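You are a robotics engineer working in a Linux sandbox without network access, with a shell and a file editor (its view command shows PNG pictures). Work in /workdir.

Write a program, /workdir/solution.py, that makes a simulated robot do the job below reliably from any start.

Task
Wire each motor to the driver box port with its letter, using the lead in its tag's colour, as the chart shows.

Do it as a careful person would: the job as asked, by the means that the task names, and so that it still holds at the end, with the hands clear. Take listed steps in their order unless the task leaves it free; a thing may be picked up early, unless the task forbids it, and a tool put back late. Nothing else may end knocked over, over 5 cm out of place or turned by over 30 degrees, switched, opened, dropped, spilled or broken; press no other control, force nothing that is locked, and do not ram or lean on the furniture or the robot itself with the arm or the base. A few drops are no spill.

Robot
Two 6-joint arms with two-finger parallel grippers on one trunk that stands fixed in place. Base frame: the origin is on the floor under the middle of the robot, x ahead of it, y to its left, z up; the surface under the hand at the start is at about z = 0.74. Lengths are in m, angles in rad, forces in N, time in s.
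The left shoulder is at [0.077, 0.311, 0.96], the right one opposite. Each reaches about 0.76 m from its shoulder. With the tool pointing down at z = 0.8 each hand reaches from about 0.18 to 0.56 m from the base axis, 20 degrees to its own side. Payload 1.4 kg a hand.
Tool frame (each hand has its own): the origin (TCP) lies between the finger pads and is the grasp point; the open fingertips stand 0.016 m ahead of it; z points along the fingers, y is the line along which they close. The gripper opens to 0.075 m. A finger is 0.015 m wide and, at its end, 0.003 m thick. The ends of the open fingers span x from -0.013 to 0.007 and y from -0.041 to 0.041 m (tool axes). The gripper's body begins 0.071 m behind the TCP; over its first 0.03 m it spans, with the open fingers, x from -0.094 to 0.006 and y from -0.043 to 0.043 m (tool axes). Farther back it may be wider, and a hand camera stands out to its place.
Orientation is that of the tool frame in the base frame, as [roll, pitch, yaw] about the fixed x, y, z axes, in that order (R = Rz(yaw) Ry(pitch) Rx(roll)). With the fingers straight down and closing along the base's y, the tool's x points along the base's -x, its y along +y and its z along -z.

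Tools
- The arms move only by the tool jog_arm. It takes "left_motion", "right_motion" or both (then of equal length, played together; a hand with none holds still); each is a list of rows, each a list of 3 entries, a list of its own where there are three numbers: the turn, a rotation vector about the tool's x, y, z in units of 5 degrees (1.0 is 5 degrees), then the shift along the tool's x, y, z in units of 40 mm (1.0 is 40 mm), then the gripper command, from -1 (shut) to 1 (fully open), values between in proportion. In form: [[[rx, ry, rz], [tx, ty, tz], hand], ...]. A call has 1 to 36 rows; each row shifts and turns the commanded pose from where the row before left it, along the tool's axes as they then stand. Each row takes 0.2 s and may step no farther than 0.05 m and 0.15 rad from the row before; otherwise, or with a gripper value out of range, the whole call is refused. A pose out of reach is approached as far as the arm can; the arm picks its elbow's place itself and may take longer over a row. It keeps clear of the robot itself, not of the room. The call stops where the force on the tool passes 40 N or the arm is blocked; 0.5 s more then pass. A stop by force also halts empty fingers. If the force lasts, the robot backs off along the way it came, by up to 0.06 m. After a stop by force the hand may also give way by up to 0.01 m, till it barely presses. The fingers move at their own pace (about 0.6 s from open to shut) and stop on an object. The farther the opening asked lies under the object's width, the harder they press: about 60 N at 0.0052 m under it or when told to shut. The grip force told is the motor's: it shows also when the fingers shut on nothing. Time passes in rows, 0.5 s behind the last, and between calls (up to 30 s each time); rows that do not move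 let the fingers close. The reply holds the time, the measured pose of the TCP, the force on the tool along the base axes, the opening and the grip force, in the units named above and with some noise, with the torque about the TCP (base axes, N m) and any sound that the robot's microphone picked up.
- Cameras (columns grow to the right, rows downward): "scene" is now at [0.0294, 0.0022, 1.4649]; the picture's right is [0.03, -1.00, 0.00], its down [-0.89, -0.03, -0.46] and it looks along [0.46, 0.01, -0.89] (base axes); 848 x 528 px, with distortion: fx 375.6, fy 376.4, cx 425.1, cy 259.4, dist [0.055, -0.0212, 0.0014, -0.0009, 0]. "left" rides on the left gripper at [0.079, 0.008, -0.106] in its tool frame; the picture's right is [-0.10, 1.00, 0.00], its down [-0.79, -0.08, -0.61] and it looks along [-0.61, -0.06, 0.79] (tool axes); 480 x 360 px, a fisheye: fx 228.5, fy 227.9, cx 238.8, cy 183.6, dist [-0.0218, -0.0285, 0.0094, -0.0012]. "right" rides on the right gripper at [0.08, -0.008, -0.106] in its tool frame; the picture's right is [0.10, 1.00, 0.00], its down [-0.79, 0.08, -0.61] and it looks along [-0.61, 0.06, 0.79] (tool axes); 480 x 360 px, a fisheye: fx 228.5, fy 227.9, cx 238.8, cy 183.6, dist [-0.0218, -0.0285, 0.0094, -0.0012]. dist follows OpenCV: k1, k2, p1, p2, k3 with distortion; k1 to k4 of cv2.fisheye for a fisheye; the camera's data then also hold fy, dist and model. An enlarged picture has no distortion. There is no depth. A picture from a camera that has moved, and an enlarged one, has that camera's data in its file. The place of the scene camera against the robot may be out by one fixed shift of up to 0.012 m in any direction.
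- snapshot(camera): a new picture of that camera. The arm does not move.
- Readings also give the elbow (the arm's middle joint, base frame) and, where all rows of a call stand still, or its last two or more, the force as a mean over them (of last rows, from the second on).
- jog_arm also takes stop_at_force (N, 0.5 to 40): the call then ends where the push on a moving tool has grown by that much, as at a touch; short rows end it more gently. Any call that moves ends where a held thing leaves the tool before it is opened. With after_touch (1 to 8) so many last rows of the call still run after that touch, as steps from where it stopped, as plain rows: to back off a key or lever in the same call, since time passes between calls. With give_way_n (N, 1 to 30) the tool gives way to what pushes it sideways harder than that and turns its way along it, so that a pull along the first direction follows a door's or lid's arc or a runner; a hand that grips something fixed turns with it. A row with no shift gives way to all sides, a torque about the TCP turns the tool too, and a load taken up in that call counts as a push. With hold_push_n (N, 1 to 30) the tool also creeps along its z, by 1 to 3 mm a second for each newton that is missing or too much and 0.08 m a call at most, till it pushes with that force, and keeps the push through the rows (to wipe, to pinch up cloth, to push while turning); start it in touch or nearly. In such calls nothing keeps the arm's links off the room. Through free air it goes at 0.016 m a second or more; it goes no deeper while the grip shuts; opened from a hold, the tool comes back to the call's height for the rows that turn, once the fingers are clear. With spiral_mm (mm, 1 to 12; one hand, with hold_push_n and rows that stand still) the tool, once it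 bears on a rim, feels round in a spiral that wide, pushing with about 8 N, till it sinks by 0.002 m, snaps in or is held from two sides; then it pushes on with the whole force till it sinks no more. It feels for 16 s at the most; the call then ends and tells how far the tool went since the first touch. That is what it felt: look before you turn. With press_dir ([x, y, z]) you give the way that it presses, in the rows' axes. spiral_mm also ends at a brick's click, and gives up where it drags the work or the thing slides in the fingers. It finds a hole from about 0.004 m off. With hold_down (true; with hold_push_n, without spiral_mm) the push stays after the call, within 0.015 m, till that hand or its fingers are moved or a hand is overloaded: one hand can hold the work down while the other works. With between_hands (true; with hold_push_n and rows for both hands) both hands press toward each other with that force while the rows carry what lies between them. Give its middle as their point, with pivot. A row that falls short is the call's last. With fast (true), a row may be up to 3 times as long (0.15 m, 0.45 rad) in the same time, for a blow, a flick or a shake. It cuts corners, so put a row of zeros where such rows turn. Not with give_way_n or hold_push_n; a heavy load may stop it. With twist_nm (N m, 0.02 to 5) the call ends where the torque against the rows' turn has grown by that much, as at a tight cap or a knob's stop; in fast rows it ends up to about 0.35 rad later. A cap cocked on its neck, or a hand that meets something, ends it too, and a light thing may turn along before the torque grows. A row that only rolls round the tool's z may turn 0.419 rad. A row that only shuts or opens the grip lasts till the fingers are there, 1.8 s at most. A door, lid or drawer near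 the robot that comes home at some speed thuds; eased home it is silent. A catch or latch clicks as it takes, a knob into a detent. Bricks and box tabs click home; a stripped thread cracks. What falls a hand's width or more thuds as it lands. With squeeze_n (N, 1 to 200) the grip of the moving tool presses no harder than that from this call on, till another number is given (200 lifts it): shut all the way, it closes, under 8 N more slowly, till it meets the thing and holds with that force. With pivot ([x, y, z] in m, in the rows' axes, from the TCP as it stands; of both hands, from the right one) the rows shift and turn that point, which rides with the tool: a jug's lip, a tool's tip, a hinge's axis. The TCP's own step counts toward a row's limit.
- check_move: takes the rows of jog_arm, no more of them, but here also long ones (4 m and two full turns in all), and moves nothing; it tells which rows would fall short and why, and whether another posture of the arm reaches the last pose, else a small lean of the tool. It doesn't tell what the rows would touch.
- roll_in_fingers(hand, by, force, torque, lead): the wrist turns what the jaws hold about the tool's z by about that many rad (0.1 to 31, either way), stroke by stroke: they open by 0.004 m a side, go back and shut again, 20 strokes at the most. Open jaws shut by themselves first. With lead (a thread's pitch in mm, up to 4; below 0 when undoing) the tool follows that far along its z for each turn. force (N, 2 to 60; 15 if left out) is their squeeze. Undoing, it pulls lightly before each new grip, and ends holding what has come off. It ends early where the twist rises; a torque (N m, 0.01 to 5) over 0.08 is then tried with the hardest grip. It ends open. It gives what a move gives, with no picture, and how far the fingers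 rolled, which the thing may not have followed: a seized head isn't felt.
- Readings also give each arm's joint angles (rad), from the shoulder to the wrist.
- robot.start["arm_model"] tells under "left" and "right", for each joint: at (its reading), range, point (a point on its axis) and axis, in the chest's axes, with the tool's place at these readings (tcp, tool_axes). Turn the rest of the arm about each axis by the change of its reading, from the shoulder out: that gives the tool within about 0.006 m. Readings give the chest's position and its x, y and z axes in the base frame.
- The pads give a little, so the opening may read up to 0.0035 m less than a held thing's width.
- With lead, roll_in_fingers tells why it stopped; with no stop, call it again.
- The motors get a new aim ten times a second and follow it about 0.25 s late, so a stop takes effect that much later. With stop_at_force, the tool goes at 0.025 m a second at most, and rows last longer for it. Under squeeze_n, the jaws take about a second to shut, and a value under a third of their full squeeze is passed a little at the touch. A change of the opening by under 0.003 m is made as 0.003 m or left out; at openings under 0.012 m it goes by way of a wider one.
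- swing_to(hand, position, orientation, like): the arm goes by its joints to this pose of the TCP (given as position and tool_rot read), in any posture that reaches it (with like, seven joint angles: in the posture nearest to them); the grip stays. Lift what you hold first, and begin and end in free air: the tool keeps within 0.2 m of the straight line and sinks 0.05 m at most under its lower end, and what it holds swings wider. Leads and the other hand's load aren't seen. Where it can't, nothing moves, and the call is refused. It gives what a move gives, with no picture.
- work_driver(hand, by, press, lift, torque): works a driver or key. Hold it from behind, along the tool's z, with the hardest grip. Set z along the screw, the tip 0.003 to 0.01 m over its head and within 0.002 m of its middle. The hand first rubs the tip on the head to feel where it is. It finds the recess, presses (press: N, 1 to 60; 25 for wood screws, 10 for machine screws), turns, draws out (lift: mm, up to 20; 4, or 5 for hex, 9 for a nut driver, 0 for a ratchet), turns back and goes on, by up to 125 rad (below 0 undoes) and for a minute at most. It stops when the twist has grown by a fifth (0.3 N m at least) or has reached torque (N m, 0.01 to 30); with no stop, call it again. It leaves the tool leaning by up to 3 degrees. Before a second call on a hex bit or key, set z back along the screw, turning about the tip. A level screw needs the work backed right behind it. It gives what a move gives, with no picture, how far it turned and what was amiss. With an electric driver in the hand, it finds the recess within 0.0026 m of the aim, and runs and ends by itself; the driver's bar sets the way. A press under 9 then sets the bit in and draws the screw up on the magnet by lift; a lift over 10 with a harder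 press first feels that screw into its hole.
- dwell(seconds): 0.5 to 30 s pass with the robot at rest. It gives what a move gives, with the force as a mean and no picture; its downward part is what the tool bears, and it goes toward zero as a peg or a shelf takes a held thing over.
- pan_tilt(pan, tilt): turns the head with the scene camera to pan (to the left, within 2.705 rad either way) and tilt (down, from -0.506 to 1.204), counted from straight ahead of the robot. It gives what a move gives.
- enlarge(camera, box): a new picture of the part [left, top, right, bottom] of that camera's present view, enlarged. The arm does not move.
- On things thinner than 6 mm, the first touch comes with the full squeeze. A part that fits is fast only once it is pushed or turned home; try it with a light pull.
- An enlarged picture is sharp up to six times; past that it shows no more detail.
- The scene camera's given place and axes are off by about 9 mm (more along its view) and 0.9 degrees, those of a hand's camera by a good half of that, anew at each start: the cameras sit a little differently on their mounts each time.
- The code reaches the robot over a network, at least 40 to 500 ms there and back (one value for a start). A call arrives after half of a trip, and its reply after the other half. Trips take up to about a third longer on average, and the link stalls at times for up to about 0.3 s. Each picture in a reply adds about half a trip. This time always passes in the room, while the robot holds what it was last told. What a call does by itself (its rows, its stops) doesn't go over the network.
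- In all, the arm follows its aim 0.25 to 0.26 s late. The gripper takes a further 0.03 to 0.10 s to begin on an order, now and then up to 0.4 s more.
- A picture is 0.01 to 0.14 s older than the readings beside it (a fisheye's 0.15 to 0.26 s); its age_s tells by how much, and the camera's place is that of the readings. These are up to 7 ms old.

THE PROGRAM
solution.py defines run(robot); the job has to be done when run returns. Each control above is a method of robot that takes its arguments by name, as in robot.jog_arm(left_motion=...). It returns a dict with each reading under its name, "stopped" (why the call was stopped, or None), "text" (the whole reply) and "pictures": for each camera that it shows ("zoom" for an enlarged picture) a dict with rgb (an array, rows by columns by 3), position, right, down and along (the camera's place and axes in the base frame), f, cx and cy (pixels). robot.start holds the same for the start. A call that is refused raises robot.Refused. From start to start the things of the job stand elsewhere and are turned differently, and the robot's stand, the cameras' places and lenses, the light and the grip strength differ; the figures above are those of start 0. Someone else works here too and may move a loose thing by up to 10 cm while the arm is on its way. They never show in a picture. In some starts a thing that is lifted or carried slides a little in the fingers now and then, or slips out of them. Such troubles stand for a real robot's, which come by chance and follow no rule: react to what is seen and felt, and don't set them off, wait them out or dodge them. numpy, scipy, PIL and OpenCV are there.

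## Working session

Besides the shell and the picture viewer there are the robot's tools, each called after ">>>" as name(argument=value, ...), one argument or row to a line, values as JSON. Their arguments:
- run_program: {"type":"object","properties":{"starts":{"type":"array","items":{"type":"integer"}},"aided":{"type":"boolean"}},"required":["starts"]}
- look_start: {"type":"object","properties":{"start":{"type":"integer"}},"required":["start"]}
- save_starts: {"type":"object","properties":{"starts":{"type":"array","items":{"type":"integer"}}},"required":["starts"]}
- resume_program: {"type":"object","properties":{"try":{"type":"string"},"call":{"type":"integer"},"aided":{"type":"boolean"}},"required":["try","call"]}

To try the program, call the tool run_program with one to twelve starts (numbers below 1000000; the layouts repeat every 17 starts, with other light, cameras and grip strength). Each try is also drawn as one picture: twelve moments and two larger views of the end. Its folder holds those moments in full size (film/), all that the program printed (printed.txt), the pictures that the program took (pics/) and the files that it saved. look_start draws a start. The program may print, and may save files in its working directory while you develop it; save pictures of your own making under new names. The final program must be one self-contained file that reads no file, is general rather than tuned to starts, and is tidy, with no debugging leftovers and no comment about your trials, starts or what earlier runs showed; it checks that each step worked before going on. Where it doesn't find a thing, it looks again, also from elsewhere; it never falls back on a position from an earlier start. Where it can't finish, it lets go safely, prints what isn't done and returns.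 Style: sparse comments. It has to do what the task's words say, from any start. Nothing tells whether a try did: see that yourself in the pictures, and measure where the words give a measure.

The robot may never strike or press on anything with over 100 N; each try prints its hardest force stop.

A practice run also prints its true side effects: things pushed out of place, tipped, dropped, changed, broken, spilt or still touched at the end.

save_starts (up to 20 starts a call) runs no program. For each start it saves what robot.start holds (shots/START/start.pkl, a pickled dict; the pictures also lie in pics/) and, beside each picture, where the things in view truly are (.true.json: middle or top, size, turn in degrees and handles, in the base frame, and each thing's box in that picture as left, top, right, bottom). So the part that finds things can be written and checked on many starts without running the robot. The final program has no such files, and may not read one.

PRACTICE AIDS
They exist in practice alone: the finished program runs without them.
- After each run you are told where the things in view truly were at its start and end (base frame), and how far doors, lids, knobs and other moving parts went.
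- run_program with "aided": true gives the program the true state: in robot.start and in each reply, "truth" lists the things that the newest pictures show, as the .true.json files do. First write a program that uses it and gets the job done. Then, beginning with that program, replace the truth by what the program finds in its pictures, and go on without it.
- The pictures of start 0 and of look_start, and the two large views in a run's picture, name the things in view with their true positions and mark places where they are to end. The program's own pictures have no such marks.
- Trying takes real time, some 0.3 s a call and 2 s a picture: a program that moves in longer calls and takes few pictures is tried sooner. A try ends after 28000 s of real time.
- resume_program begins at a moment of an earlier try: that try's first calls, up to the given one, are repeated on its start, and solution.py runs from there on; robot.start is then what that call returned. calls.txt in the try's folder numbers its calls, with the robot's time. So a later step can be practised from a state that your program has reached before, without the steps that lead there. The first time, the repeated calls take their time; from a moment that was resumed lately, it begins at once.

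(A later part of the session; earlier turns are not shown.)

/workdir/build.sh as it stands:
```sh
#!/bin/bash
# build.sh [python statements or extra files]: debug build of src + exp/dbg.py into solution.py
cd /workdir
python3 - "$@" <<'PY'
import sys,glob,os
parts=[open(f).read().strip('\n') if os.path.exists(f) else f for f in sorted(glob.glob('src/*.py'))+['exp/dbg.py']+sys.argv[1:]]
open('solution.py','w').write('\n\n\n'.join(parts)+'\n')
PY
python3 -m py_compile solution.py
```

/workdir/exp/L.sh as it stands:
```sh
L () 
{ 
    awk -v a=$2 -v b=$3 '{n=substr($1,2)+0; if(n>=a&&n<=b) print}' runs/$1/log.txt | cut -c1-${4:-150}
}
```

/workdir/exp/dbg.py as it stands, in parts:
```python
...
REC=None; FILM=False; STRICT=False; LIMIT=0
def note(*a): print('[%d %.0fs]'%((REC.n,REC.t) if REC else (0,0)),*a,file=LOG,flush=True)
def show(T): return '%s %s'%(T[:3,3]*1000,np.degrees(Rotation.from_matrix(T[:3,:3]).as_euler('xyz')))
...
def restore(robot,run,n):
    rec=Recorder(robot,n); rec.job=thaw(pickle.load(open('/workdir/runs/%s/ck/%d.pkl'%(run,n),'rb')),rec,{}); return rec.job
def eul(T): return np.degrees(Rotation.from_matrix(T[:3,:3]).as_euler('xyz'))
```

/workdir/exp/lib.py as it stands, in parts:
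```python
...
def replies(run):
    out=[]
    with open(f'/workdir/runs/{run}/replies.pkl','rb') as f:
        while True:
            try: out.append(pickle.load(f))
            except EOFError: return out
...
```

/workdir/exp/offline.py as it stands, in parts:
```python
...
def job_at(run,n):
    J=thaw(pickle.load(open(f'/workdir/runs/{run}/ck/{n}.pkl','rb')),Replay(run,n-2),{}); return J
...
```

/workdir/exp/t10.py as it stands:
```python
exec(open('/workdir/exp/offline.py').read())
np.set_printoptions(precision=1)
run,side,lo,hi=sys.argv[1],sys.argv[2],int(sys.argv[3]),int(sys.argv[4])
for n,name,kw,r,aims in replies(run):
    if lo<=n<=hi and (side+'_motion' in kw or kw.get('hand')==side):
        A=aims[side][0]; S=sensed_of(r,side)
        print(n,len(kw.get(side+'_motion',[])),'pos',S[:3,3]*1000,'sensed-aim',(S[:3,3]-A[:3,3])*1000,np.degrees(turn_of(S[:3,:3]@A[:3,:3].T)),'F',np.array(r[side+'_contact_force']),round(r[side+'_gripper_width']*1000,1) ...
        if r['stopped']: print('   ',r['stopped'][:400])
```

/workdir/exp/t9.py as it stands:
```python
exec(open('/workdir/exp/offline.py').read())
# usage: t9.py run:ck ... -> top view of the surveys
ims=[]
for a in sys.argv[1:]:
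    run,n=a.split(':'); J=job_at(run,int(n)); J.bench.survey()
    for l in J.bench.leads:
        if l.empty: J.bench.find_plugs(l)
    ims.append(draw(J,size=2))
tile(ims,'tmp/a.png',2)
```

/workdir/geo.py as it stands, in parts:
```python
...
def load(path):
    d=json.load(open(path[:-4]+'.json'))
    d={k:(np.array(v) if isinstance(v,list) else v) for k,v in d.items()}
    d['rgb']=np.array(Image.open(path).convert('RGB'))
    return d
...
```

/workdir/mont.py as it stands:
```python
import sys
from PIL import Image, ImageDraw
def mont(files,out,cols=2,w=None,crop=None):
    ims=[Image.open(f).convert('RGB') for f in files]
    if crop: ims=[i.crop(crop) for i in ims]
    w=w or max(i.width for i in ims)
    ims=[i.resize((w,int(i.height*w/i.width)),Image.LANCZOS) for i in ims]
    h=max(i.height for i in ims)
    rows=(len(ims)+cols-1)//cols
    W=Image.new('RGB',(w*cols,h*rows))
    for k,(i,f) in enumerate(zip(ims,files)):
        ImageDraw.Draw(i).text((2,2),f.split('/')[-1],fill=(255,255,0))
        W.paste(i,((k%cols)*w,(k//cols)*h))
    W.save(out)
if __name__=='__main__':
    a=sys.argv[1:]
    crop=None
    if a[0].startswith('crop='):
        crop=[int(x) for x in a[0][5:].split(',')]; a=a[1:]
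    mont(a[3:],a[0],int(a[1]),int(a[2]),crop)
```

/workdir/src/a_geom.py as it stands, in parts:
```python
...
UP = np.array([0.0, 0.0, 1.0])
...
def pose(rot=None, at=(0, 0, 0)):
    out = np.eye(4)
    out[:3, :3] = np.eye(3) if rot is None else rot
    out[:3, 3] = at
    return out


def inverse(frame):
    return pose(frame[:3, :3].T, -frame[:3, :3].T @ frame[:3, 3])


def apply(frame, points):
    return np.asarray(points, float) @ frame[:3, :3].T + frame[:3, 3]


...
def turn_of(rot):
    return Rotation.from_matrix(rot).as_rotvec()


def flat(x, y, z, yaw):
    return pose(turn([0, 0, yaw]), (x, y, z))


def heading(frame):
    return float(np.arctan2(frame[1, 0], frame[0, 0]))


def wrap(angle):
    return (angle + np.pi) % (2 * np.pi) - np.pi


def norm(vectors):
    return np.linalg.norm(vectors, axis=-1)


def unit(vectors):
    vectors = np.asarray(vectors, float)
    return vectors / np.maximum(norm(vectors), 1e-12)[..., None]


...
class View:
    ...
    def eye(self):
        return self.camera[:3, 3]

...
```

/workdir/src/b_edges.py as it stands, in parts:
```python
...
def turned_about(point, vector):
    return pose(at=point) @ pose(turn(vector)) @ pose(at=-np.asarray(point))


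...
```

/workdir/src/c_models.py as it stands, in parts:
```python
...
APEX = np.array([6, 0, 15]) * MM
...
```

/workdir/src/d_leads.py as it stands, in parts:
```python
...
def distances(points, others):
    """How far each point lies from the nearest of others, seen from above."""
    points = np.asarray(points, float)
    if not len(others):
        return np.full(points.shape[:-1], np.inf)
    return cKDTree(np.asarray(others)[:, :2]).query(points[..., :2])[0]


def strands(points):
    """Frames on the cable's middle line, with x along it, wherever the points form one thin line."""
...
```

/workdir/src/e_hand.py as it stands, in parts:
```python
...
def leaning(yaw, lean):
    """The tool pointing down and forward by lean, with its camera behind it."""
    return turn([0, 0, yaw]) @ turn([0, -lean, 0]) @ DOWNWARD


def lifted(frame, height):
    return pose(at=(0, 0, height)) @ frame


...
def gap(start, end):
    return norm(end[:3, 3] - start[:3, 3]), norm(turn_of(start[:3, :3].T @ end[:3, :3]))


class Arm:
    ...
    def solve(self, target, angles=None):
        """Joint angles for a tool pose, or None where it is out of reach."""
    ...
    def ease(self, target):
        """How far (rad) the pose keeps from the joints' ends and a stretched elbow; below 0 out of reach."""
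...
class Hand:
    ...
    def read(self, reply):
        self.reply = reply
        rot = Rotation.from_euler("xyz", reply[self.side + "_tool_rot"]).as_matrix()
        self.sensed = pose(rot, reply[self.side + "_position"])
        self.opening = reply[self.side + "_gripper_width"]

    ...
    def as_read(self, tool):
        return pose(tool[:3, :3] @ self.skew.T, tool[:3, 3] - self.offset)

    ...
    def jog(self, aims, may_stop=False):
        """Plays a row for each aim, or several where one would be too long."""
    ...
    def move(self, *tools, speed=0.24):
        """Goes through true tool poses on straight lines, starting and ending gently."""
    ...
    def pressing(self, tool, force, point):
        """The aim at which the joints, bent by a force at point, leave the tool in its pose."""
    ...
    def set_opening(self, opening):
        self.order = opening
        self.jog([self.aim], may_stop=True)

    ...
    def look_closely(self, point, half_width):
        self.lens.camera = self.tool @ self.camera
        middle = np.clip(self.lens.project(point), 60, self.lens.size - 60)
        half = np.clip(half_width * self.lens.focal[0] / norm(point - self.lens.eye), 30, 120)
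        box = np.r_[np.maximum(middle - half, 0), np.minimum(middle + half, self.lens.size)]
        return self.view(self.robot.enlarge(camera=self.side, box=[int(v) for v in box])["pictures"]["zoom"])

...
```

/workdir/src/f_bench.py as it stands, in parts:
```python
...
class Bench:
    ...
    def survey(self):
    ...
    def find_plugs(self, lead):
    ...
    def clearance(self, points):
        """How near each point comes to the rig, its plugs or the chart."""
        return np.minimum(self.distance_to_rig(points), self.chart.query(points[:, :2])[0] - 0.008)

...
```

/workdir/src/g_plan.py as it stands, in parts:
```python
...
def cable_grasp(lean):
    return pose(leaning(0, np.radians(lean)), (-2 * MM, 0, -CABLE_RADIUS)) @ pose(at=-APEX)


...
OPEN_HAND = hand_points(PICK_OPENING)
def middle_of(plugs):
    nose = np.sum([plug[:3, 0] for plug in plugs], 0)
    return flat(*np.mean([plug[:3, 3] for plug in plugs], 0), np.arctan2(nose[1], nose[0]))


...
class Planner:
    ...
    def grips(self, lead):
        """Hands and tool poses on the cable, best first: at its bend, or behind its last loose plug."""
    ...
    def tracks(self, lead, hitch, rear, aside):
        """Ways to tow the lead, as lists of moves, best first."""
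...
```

```bash
cd /workdir && sed -i 's/| cut/| grep -v "stops so far: [0-9]*, the hardest at [0-9]* N.\\]$" | cut/' exp/L.sh && . exp/L.sh && L 020_start2 166 200 110 | grep -v offset; L 020_start2 303 314 110; python3 exp/t10.py 020_start2 left 308 316;  python3 exp/t10.py 020_start2 right 173 178
```

```text
[167 237s]  wide rig 0.76 406
[168 237s]  rig 0.91 53 [0.5 0.1 0.2] moved at socket [1.2 0.1 0.2]
[168 237s]   held [-1.8 -0.  -0.9] [-3.7 -1.5  0.2] 0.95 35 0.0148
[168 237s]   place [-42.5   1.1  -2.8] [1.9 4.9 2.2]
[171 240s]  rig 0.89 66 [0.3 0.1 0.1] moved at socket [-1.6 -1.   1. ]
[171 240s]   held [-1.6  0.1 -0.9] [-3.5 -1.8  0.6] 1.00 38 0.0148
[171 240s]   place [-16.6   0.5  -0.9] [-0.   5.3 -0.6]
[173 242s]   before [-12.1  -0.6  -2.8]
[174 246s]   wiggled [-6.  -1.  -4.3]
[175 248s]   wiggled [-5.8 -1.1 -1.6]
[176 250s]   wiggled [-5.8 -1.3 -0.4]
[177 254s]   pushed [-9.1 -0.4 -3.1] None False
[178 255s]   pulled [-19.4  -1.1  -9. ]
[180 256s]  rig 0.95 61 [0.3 0.1 0.1] moved at socket [ 1.4  1.5 -0.8]
[180 256s]   held [-2.3  0.1 -0.8] [-2.4 -1.5  0.7] 0.97 36 0.0148
[180 256s]   place [-37.3  -5.   -3.6] [1.3 4.  1.1]
[183 258s]  rig 0.87 59 [0.3 0.1 0.1] moved at socket [-0.7 -1.8 -0.2]
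[183 258s]   held [-1.9  0.1 -0.8] [-3.1 -1.7  0.7] 1.00 37 0.0148
[183 258s]   place [-20.3   2.4  -0.8] [-0.8  4.7 -0.6]
[185 260s]   before [-10.9  -1.6  -2.7]
[186 263s]   wiggled [-6.8 -1.  -2.1]
[187 266s]   wiggled [-6.4 -1.3  0.8]
[188 269s]   pushed [-7.2  0.1 -1.3] None False
[189 270s]   pulled [-18.6  -2.   -8.1]
[191 271s]  rig 0.92 65 [0.4 0.1 0.1] moved at socket [-0.2  2.3 -0.1]
[191 271s]   held [-2.8  0.  -0.7] [-1.6 -1.5  0.7] 1.00 37 0.0148
[191 271s]   place [-36.4  -4.   -3. ] [1.4 5.  0.6]
[194 273s]  rig 0.92 58 [0.4 0.1 0.2] moved at socket [ 1.1 -2.2 -0.2]
[194 273s]   held [-2.   0.1 -0.8] [-2.6 -1.7  0.6] 1.00 37 0.0148
[194 273s]   place [-20.6   4.9  -1.4] [-0.6  3.5  0.2]
[196 276s]   before [-9.6  1.4 -0.8]
[197 278s]   wiggled [-7.2  0.3 -4.7]
[198 281s]   wiggled [-7.7  0.5 -0.8]
[199 284s]   pushed [-8.   1.3 -2.4] None False
[200 285s]   pulled [-18.6  -0.5  -9.1]
[303 419s]  wide rig 0.66 274
[304 419s]  rig 0.61 60 [0.5 0.1 0.2] moved at socket [ 2.1 -0.4 -0.5]
[304 419s]   offset [14.8 -6.6  3. ] [ 1.  -0.3 -0.8]
[304 419s]   held [-1.7  0.1 -0.8] [3.4 0.3 0.6] 1.00 38 0.0148
[304 419s]   place [-42.7  -0.1  -2.1] [ 1.5 -3.5 -0.4]
[307 422s]  rig 0.66 76 [0.5 0.1 0.2] moved at socket [-0.4  0.2  0.4]
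[307 422s]   offset [15.1 -6.8  2.5] [ 1.1 -0.4 -0.8]
[307 422s]   held [-0.9  0.1 -0.9] [ 3.1 -0.2  1. ] 1.00 37 0.0147
[307 422s]   place [-18.3   0.5  -0.7] [-0.4 -0.8  0.5]
[309 424s]   before [-9.  -0.4 -0. ]
[310 427s]   wiggled [-4.9 -0.2  1.1]
[311 430s]   pushed [-3.7  0.5  1. ] None False
[312 432s]   pulled [-5.1 -1.1  0.7]
[313 435s]   pushed [-3.8  0.4  0.3] None False
[314 436s]   pulled [-4.8 -0.6  0.4]
308 1 pos [423.  171.2 784.5] sensed-aim [-0.4 -0.6  2.2] [-0.4 -0.5  0.2] F [-2.1 -0.5  0.5] 14.7
309 1 pos [427.  171.4 783.7] sensed-aim [-0.5 -0.9  1.9] [-0.4 -0.5  0.1] F [-2.5  0.7  0.3] 14.7
310 11 pos [431.2 171.6 784.9] sensed-aim [-14.    1.4  -6.5] [ 0.8  3.2 -0.7] F [-4.6  1.1  3.5] 14.7
311 13 pos [432.5 172.3 784.9] sensed-aim [-2.  -0.2  3.1] [ 0.3  0.6 -0.5] F [-7.8  1.3  3. ] 14.7
312 2 pos [431.1 170.8 784.6] sensed-aim [17.8 -5.5 15.8] [-0.9 -4.2  0.1] F [ 3.9 -2.   1.3] 14.7
313 14 pos [432.3 172.2 784.2] sensed-aim [-2.2 -0.3  2.4] [ 0.5  0.3 -0.5] F [-3.2  0.5  8.4] 14.7
314 2 pos [431.4 171.2 784.3] sensed-aim [18.1 -5.1 15.5] [-0.8 -4.3  0. ] F [ 2.2 -1.1  3. ] 14.7
315 1 pos [432.2 171.9 784.7] sensed-aim [ 0.4 -0.1  2.4] [ 0.3 -0.2  0.1] F [-6.1  2.4  2.8] 14.7
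316 1 pos [432.4 171.4 784.3] sensed-aim [ 0.6 -0.6  2. ] [ 0.  -0.2  0. ] F [-2.8  2.   1.5] 27.7
173 1 pos [418.9 -64.4 790.5] sensed-aim [0.8 0.2 0.3] [ 0.3  4.4 -0.2] F [-1.8 -0.3  1. ] 14.8
174 11 pos [425.1 -64.8 789.1] sensed-aim [-10.   -2.1 -11.5] [-0.8  7.1  0.9] F [-2.5 -0.6  0.1] 14.8
175 8 pos [425.3 -64.9 791.8] sensed-aim [ -9.9  -3.2 -13. ] [-0.9  7.2  0.9] F [-2.5 -0.1 -0.4] 14.8
176 8 pos [425.3 -65.1 793. ] sensed-aim [ -9.9  -4.4 -13.4] [-0.9  7.2  0.8] F [-1.7  0.  -0.2] 14.8
177 13 pos [422.3 -64.1 790.5] sensed-aim [-4.5 -1.8 -7. ] [-0.6  5.8  0.1] F [-3.5 -2.3  0.4] 14.8
178 2 pos [412.4 -64.8 785. ] sensed-aim [3.3 0.4 0.1] [ 0.3  3.9 -0.4] F [ 2.1  0.8 -0.7] 14.8
```

```bash
cd /workdir && cat > exp/x1.py <<'E'
def wedged(robot,run,ck,n,side):
    job=restore(robot,run,ck); REC.n=n
    with open('/workdir/runs/%s/replies.pkl'%run,'rb') as f:
        while True:
            x=pickle.load(f)
            if x[0]==n: break
    hand=job.hands[side]; hand.aim=x[4][hand.side][0]; hand.read(robot.start); hand.order=0.0; hand.lag=np.zeros(3); hand.offset=np.zeros(3); hand.skew=np.eye(3)
    return job,hand
def run(robot):
    job,hand=wedged(robot,'020_start2',292,314,0)
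    base=hand.sensed.copy(); nose=apply(base,APEX)+(0.0215,0,0.005); tool=pose(at=(0.003,0,0))@base
    for F in (5,10,15,20,23,26,29,32,35):
        hand.jog([hand.pressing(tool,np.array([F-1.5,0,-0.15*F]),nose),hand.pressing(tool,np.array([F,0,-0.15*F]),nose)],may_stop=True)
        r=hand.reply; note(F,(hand.sensed[:3,3]-base[:3,3])*1000,eul(inverse(base)@hand.sensed),r['left_contact_force'],r['left_ft_torque'],r['stopped'],r.get('heard'))
        if r['stopped'] or r.get('heard'): break
    hand.move(base); hand.set_opening(0.028); hand.move(lifted(base,0.08))
    def rows(*tools):
        out=[];a=hand.aim
        for t in tools:
            s=inverse(a)@t; a=t; out.append([(turn_of(s[:3,:3])/np.radians(5)).tolist(),(s[:3,3]/0.04).tolist(),1.0])
        return out
    for tools in ([lifted(base,0.1)],[lifted(base,0.1),pose(leaning(0.8,0.26),(0.21,0.40,0.76)),lifted(base,0.1)],[pose(leaning(0,0.3),(0.9,0.3,0.8))]):
        r=robot.check_move(left_motion=rows(*tools)); note({k:v for k,v in r.items() if k!='pictures'})
    rest=pose(leaning(0,0.3),(0.2,0.53,1.0)); hand.move(rest); note(show(hand.sensed),hand.reply['left_joint angles'],hand.arm.solve(rest))
    r=robot.swing_to(hand='left',position=rest[:3,3].tolist(),orientation=Rotation.from_matrix(rest[:3,:3]).as_euler('xyz').tolist(),like=hand.reply['left_joint angles']); note(r['text'][:900])
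E
./build.sh exp/x1.py
```

```text
(no output)
```

>>> resume_program(
  try="020_start2",
  call=314,
)

```text
start 2: the program ran to its end; ended at 450 s after 12 calls; force stops 0; side effects: none; picture: runs/021_start2/film.png
truly, at the start (base frame, m): red lead middle [0.566, -0.311, 0.743]; red plug middle [0.632, -0.335, 0.746], turned -127.0 degrees; yellow lead middle [0.421, 0.391, 0.743]; yellow plug middle [0.522, 0.414, 0.746], turned -94.0 degrees; yellow plug middle [0.518, 0.354, 0.746], turned -94.0 degrees; green lead middle [0.365, -0.513, 0.743]; green plug middle [0.463, -0.478, 0.746], turned -53.0 degrees; green plug middle [0.427, -0.43, 0.746], turned -53.0 degrees; blue lead middle [0.398, 0.274, 0.743]; blue plug middle [0.497, 0.245, 0.746], turned -89.0 degrees; blue plug middle [0.497, 0.305, 0.746], turned -89.0 degrees
truly, at the end (base frame, m): red lead middle [0.346, 0.017, 0.749]; red plug middle [0.405, 0.133, 0.746], turned -77.0 degrees; red plug middle [0.447, -0.03, 0.776], turned -92.0 degrees; yellow lead middle [0.421, 0.391, 0.743]; yellow plug middle [0.522, 0.414, 0.746], turned -94.0 degrees; yellow plug middle [0.518, 0.354, 0.746], turned -94.0 degrees; green lead middle [0.365, -0.513, 0.743]; green plug middle [0.463, -0.478, 0.746], turned -53.0 degrees; green plug middle [0.427, -0.43, 0.746], turned -53.0 degrees; blue lead middle [0.33, -0.09, 0.753]; blue plug middle [0.39, -0.183, 0.746], turned -124.0 degrees; blue plug middle [0.447, -0.069, 0.777], turned -90.0 degrees
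```

```bash
cd /workdir; cut -c1-900 runs/021_start2/log.txt; wc -l runs/020_start2/calls.txt; sed -n '1,6p;312,318p' runs/020_start2/calls.txt | cut -c1-150
```

```text
[315 438s] 5 [2.3 1.5 1.6] [-0.2 -0.2 -0.2] [-3.2, -0.5, 0.4] [0.17, 0.14, 0.07] None None
[316 439s] 10 [3.6 1.8 1.9] [-0.3 -0.5 -0.2] [-12.9, 1.0, 1.4] [0.0, -0.05, 0.0] None None
[317 440s] 15 [5.1 2.  2.7] [-0.6 -0.6 -0.2] [-15.1, 1.8, 3.8] [0.0, 0.36, -0.1] None None
[318 441s]    SAYS ['stopped in row 2 (left hand): the arm was blocked; the commanded pose is now the measured one']
[318 441s] 20 [2.5 1.4 0.9] [-0.2  0.4  0.3] [-0.5, 0.4, -0.4] [0.17, 0.19, 0.04] stopped in row 2 (left hand): the arm was blocked; the commanded pose is now the measured one None
[321 445s] {'stopped': None, 'text': 'every row is in reach', 'every row is in reach': ''}
[321 445s] {'stopped': None, 'text': "left hand would fall short: row 2, 3 (row 2: the arm would meet the robot's body; short by 0.101 m and 0.262 rad; another posture of the arm reaches the last pose)", 'left hand would fall short': "row 2, 3 (row 2: the arm would meet the robot's body; short by 0.101 m and 0.262 rad; another posture of the arm reaches the last pose)"}
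[321 445s] {'stopped': None, 'text': 'left hand would fall short: row 1 (row 1: the arm is stretched; short by 0.255 m and 0.192 rad; no clear posture reaches the last pose from here)', 'left hand would fall short': 'row 1 (row 1: the arm is stretched; short by 0.255 m and 0.192 rad; no clear posture reaches the last pose from here)'}
[322 449s] [196.4 527.3 993.8] [-179.8   18.7 -179.5] [-1.07, -0.091, 0.0, 1.84, 1.232, 1.286, -1.038] [-1.  -0.1  1.8  1.3  1.3 -1. ]
[322 449s] time_s: 449.6
left_position: [0.2001, 0.5296, 0.9998]
left_tool_rot: [3.141, 0.302, 3.141]
left_contact_force: [-2.1, -1.8, -1.5]
left_ft_torque: [0.02, -0.12, -0.09]
left_gripper_width: 0.0277
left_grip_force: 0.1
left_joint angles: [-1.047, -0.066, 0.0, 1.792, 1.26, 1.311, -1.025]
left_elbow: [0.061, 0.3021, 1.223]
right_position: [0.2016, -0.521, 1.0224]
right_tool_rot: [3.055, 0.314, 3.108]
right_contact_force: [0.0, -0.3, 0.1]
right_ft_torque: [0.01, -0.01, 0.0]
right_gripper_width: 0.028
right_grip_force: 0.1
right_joint angles: [-1.059, -0.021, 0.0, 1.658, 1.414, 1.257, -1.026]
right_elbow: [0.067, -0.3129, 1.2241]
chest position: [0.0001, -0.0002, 0.96]
chest axes: [[1.0, 0.0, 0.0], [0.0, 1.0, 0.0], [0.0, 0.0, 1.0]]
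head pan, tilt: [0.0, 1.03]
stops so far: 1
525 runs/020_start2/calls.txt
1 2.9 s jog_arm
2 5.8 s jog_arm
3 7.1 s pan_tilt
4 7.3 s snapshot
5 8.2 s enlarge
6 11.6 s jog_arm
312 431.5 s jog_arm
313 435.0 s jog_arm
314 436.1 s jog_arm
315 437.1 s jog_arm
316 438.2 s jog_arm
317 439.8 s jog_arm
318 442.9 s jog_arm
```

```bash
cd /workdir && python3 - <<'E'
s=open('exp/x1.py').read()
s=s[:s.index('def run')]+'''def run(robot):
    job,hand=wedged(robot,'020_start2',292,314,0)
    base=hand.sensed.copy(); nose=apply(base,APEX)+(0.0215,0,0.005); tool=pose(at=(0.003,0,0))@base
    P=lambda *f: hand.pressing(tool,np.array(f,float),nose)
    note('lead at 23', gap(P(23,0,-3.5),tool), gap(P(23,0,0),tool), gap(P(23,0,-7),tool))
    for name,F,down,dither in (('plain',23,.15,0),('level',23,0,0),('dither',23,.1,3),('down',23,.3,0),('plain',28,.15,0),('dither',28,.1,3),('plain',33,.15,0)):
        up=[P(f,0,-down*f) for f in np.linspace(4,F,6)]
        mid=[P(F,a*dither,-down*F+b*dither) for a,b in ((1,0),(0,1),(-1,0),(0,-1))] if dither else up[-1:]
        hand.jog(up+mid+up[-2::-1]+[P(2,0,0)],may_stop=True)
        r=hand.reply; note(name,F,(hand.sensed[:3,3]-base[:3,3])*1000,eul(inverse(base)@hand.sensed),r['left_contact_force'],r['stopped'],r.get('heard'))
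        if r.get('heard'): break
        if r['stopped']:
            hand.read(REC.dwell(seconds=0.5)); note('after dwell',(hand.sensed[:3,3]-base[:3,3])*1000); hand.aim=hand.sensed.copy()
    hand.look_closely(nose,0.03)
'''
open('exp/x1.py','w').write(s)
E
./build.sh exp/x1.py
```

```text
(no output)
```

>>> resume_program(
  try="020_start2",
  call=314,
)

```text
start 2: the program ran to its end; ended at 447 s after 4 calls; force stops 0; side effects: rig red lead is still touched; picture: runs/022_start2/film.png
truly, at the start (base frame, m): red lead middle [0.566, -0.311, 0.743]; red plug middle [0.632, -0.335, 0.746], turned -127.0 degrees; yellow lead middle [0.421, 0.391, 0.743]; yellow plug middle [0.522, 0.414, 0.746], turned -94.0 degrees; yellow plug middle [0.518, 0.354, 0.746], turned -94.0 degrees; green lead middle [0.365, -0.513, 0.743]; green plug middle [0.463, -0.478, 0.746], turned -53.0 degrees; green plug middle [0.427, -0.43, 0.746], turned -53.0 degrees; blue lead middle [0.398, 0.274, 0.743]; blue plug middle [0.497, 0.245, 0.746], turned -89.0 degrees; blue plug middle [0.497, 0.305, 0.746], turned -89.0 degrees
truly, at the end (base frame, m): red lead middle [0.366, 0.058, 0.759]; red plug middle [0.447, 0.17, 0.776], turned -92.0 degrees; red plug middle [0.447, -0.03, 0.776], turned -92.0 degrees; yellow lead middle [0.421, 0.391, 0.743]; yellow plug middle [0.522, 0.414, 0.746], turned -94.0 degrees; yellow plug middle [0.518, 0.354, 0.746], turned -94.0 degrees; green lead middle [0.365, -0.513, 0.743]; green plug middle [0.463, -0.478, 0.746], turned -53.0 degrees; green plug middle [0.427, -0.43, 0.746], turned -53.0 degrees; blue lead middle [0.33, -0.09, 0.753]; blue plug middle [0.39, -0.183, 0.746], turned -124.0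 degrees; blue plug middle [0.447, -0.069, 0.777], turned -90.0 degrees; wiring chart middle [0.744, 0.082, 0.873], turned -98.0 degrees
```

```bash
cd /workdir; cut -c1-200 runs/022_start2/log.txt
```

```text
[314 0s] lead at 23 (np.float64(0.16861834864482242), np.float64(0.5862200042507915)) (np.float64(0.19228068963528275), np.float64(0.6629570367523977)) (np.float64(0.14503038101658294), np.float64(0.5
[315 440s] plain 23 [1.8 1.1 0.7] [-0.2 -0.3  0.1] [-4.7, 2.0, 0.7] None None
[316 443s] level 23 [2.5 0.7 1.3] [-0.4  0.3  0.2] [-0.2, -0.6, 1.9] None None
[317 447s]    SAYS ['heard: snap']
[317 447s] dither 23 [ 6.2 -0.6  0.5] [-0.5 -0.5 -0.2] [-4.0, 1.8, -1.1] None snap
```

```bash
cd /workdir
. exp/L.sh; L 020_start1 335 349 120 | grep -v offset; python3 mont.py tmp/a.png 4 300 runs/020_start1/p/03{38,39,40,41,42,43,44}*; python3 exp/t9.py 020_start5:17 020_start4:75 | cut -c1-80; cp tmp/a.png tmp/b.png;  python3 mont.py tmp/a.png 4 300 runs/020_start1/p/03{38,39,40,41,42,43,44}*
```

```text
[335 443s]  plug 0.82 0.88 [ -0.9  13.6 -10. ] miss [2.2 0.6 1.5]
[338 446s]   held [ 1.9  0.4 -3.7] [ 0.8 13.1 -0.2] 0.91 30 0.0148
[340 449s]  wide rig 0.71 266
[341 449s]  rig 0.95 56 [0.6 0.1 0.2] moved at socket [-1.2  0.1 -0.8]
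[341 449s]   held [ 1.4  0.4 -3.5] [-0.6 12.8 -0.1] 0.88 29 0.0148
[341 449s]   place [-30.4   5.9  -0.3] [ 0.9 -8.1 -0.1]
[344 452s]  rig 0.71 55 [1.  0.1 0.2] moved at socket [-0.2 -0.2  0.7]
[344 452s]   held [ 0.9  0.6 -3.4] [-0.1 12.9  0.6] 0.88 29 0.0148
[344 452s]   place [-16.3  -1.3   2.8] [ 0.9 -4.8  0.5]
[346 455s]   before [-6.5 -0.1  2.6]
[347 458s]   wiggled [ 8.  -1.  15.8]
[348 460s]   wiggled [15.   1.2 15.3]
[349 463s]   wiggled [22.3 -0.2 18. ]
plug red [ 194. -337.    6.] [ -2.   0. -17.] 0.74 0.97
plug red [ 208. -279.    6.] [ -2.  -1. -17.] 0.83 0.95
plug yellow [ 26. 492.   6.] [ 0.  1. 12.] 0.82 0.98
plug yellow [ 38. 433.   6.] [-0.  0. 11.] 0.75 0.96
plug green [ -98. -379.    6.] [ 0. -1. 33.] 0.96 0.87
plug green [ -68. -430.    6.] [ 0. -2. 33.] 0.78 0.86
plug blue [170. 306.   6.] [  0.   1. -30.] 0.72 0.91
plug blue [201. 358.   6.] [ -0.   1. -31.] 0.68 0.89
plug red [-52.  83.   6.] [-0. -1.  9.] 0.86 0.95
plug yellow [-89. 464.   6.] [ 0.  1. -0.] 0.80 0.98
plug yellow [-89. 404.   6.] [0. 1. 0.] 0.78 0.96
plug green [  26. -428.    7.] [-0. -0. 19.] 0.58 0.87
plug green [  46. -484.    6.] [-0. -1. 18.] 0.71 0.85
plug blue [ 51. 299.   6.] [ -0.  -2. -24.] 0.70 0.92
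plug blue [ 75. 354.   6.] [  0.  -0. -22.] 0.83 0.91Traceback (most recent call last):
  File "/workdir/mont.py", line 20, in <module>
    mont(a[3:],a[0],int(a[1]),int(a[2]),crop)
    ~~~~^^^^^^^^^^^^^^^^^^^^^^^^^^^^^^^^^^^^^
  File "/workdir/mont.py", line 4, in mont
    ims=[Image.open(f).convert('RGB') for f in files]
         ~~~~~~~~~~^^^
    fp = builtins.open(filename, "rb")
FileNotFoundError: [Errno 2] No such file or directory: 'runs/020_start1/p/0339*'
Traceback (most recent call last):
  File "/workdir/mont.py", line 20, in <module>
    mont(a[3:],a[0],int(a[1]),int(a[2]),crop)
    ~~~~^^^^^^^^^^^^^^^^^^^^^^^^^^^^^^^^^^^^^
  File "/workdir/mont.py", line 4, in mont
    ims=[Image.open(f).convert('RGB') for f in files]
         ~~~~~~~~~~^^^
FileNotFoundError: [Errno 2] No such file or directory: 'runs/020_start1/p/0339*'
```

View /workdir/tmp/a.png

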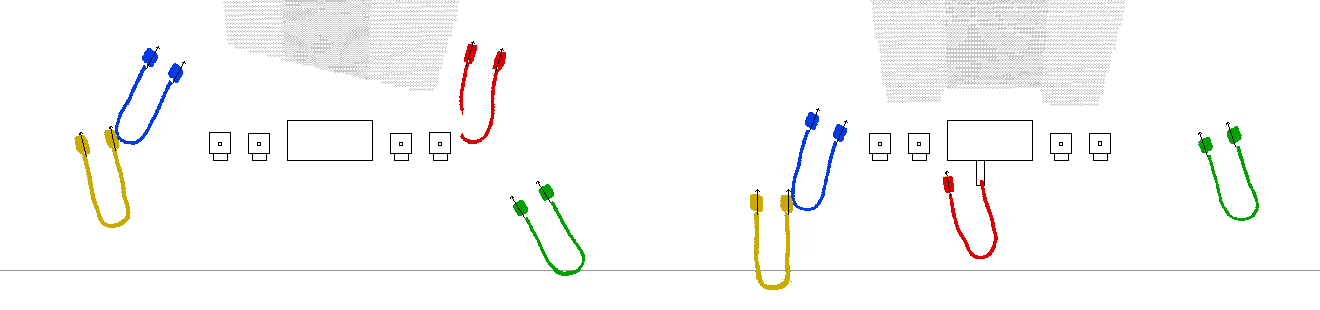

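View /workdir/tmp/b.png

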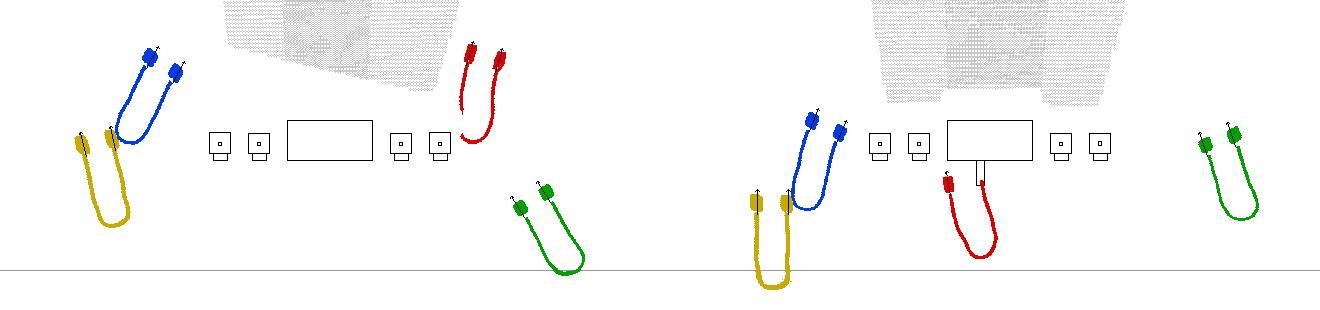

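```bash
cd /workdir && cat > exp/t11.py <<'E'
exec(open('/workdir/exp/offline.py').read())
J=job_at('020_start5',17); J.bench.survey(); b=J.bench; P=J.planner; l=b.leads[0]; b.find_plugs(l)
G=list(P.grips(l)); print(len(G))
for h,g in G[:16:5]:
    print(h.side,show(inverse(b.rig)@g))
    hitch=apply(g,APEX); rear=middle_of(l.plugs)[:3,3]; tilt = turned_about(rear, 0.25 * np.cross(unit(hitch - rear), UP)); raised = lifted(tilt @ g, 0.005)
    T=P.tracks(l,hitch,rear,False); print(len(T),'raised',show(inverse(b.rig)@raised),h.arm.ease(h.as_read(raised)),(b.clearance(apply(raised,OPEN_HAND))-0.07*norm(OPEN_HAND)).min())
    for m in T[:3]: print('   ',[ (round(h.arm.ease(h.as_read(x@raised)),2),round(1000*(b.clearance(apply(x@raised,OPEN_HAND))-0.07*norm(OPEN_HAND)).min())) for x in m])
fr=strands(l.points); ends=[p[:3,3] for p in l.plugs]
spots=np.array([f[:3,3] for f in fr]); sp=distances(spots,ends)
for f,s in list(zip(fr,sp))[::4]:
    if s>0.1:
        yaw=min((0,np.pi),key=lambda y:abs(wrap(heading(f)+y))); 
        print(show(inverse(b.rig)@f@flat(0,0,0,yaw)),round(s,3),[(round(J.hands[1].arm.ease(J.hands[1].as_read(t)),2),round(J.hands[1].arm.ease(J.hands[1].as_read(lifted(t,0.06))),2),round(1000*(b.clearance(apply(t,OPEN_HAND))-0.07*norm(OPEN_HAND)).min())) for t in [f@flat(0,0,0,yaw)@cable_grasp(L) for L in (15,25,35)]])
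E
python3 exp/t11.py | grep -v ^plug
```

```text
101
right [  37. -292.   16.] [-180.   15.  106.]
25 raised [  44. -293.   62.] [-167.    9.  108.] -1.0 0.03588769112696644
    [(0.49, 34), (0.8, 34), (1.03, 41), (1.23, 58), (1.4, 78)]
    [(0.42, 34), (0.71, 34), (0.92, 36), (1.1, 45)]
    [(0.4, 40), (0.69, 45), (0.9, 51), (1.08, 61)]
right [  41. -302.   16.] [-180.   15.  123.]
25 raised [  48. -302.   60.] [-168.    6.  125.] -1.0 0.04021098998211847
    [(0.46, 30), (0.76, 23), (0.98, 30), (1.17, 46), (1.33, 63)]
    [(0.48, 37), (0.8, 36), (1.03, 45), (1.23, 63), (1.4, 84)]
    [(0.42, 37), (0.71, 37), (0.92, 39), (1.1, 50)]
right [  49. -311.   16.] [180.  15. 143.]
25 raised [  56. -311.   58.] [-171.    4.  145.] -1.0 0.04254821180324168
    [(0.38, 33), (0.71, 26), (0.95, 31), (1.14, 42), (1.31, 56)]
    [(0.41, 40), (0.75, 40), (0.99, 49), (1.19, 67), (1.37, 80)]
    [(0.3, 45), (0.62, 51), (0.84, 58), (1.02, 73)]
right [  36. -284.   16.] [-180.   25. -103.]
25 raised [  43. -285.   62.] [ 164.   23. -109.] -1.0 0.016322064145009522
    [(0.07, 27), (0.61, 28), (0.91, 40), (1.12, 60), (1.3, 79)]
    [(-1.0, 25), (0.47, 27), (0.79, 32), (0.98, 47)]
    [(-1.0, 33), (0.13, 41), (0.4, 49), (0.59, 61)]
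[  36. -287.    2.] [  0.   0. -85.] 0.166 [(0.89, 0.81, 8), (0.89, 0.81, -11), (0.86, 0.78, -11)]
[  37. -292.    2.] [  0.   0. -74.] 0.164 [(0.91, 0.83, 6), (0.98, 0.91, 1), (1.02, 0.96, -11)]
[  38. -277.    2.] [ 0.  0. 66.] 0.167 [(0.75, 0.66, -5), (0.91, 0.83, -3), (1.02, 0.96, 8)]
[  38. -296.    2.] [  0.   0. -67.] 0.161 [(0.92, 0.84, 10), (1.03, 0.96, 7), (1.11, 1.06, -7)]
[  43. -268.    2.] [ 0.  0. 49.] 0.165 [(0.76, 0.67, -4), (1.01, 0.94, -4), (1.21, 1.15, -3)]
[  42. -270.    2.] [ 0.  0. 56.] 0.166 [(0.75, 0.65, -4), (0.96, 0.89, -4), (1.13, 1.07, 0)]
[  49. -311.    2.] [  0.   0. -37.] 0.147 [(0.87, 0.78, 18), (1.13, 1.07, 10), (1.35, 1.3, 1)]
[  59. -316.    2.] [  0.   0. -21.] 0.136 [(0.77, 0.69, 22), (1.1, 1.04, 14), (1.36, 1.31, 6)]
[  63. -318.    2.] [  0.   0. -22.] 0.132 [(0.74, 0.65, 23), (1.08, 1.01, 15), (1.34, 1.29, 7)]
[  74. -322.    2.] [  0.   0. -18.] 0.121 [(0.62, 0.52, 27), (1.0, 0.94, 20), (1.28, 1.23, 12)]
[  84. -324.    2.] [  0.   0. -10.] 0.111 [(0.49, 0.36, 31), (0.93, 0.86, 25), (1.23, 1.18, 20)]
[  94. -325.    2.] [ 0.  0. -2.] 0.101 [(0.33, 0.13, 35), (0.84, 0.77, 30), (1.16, 1.12, 27)]
[ 104. -263.    2.] [ 0.  0. 11.] 0.105 [(-1.0, -1.0, -17), (0.72, 0.64, -16), (1.07, 1.02, -7)]
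[ 105. -263.    2.] [ 0.  0. 11.] 0.104 [(-1.0, -1.0, -18), (0.71, 0.63, -18), (1.06, 1.01, -9)]
[ 109. -263.    2.] [0. 0. 5.] 0.1 [(-1.0, -1.0, -17), (0.69, 0.6, -16), (1.05, 1.0, -13)]
```

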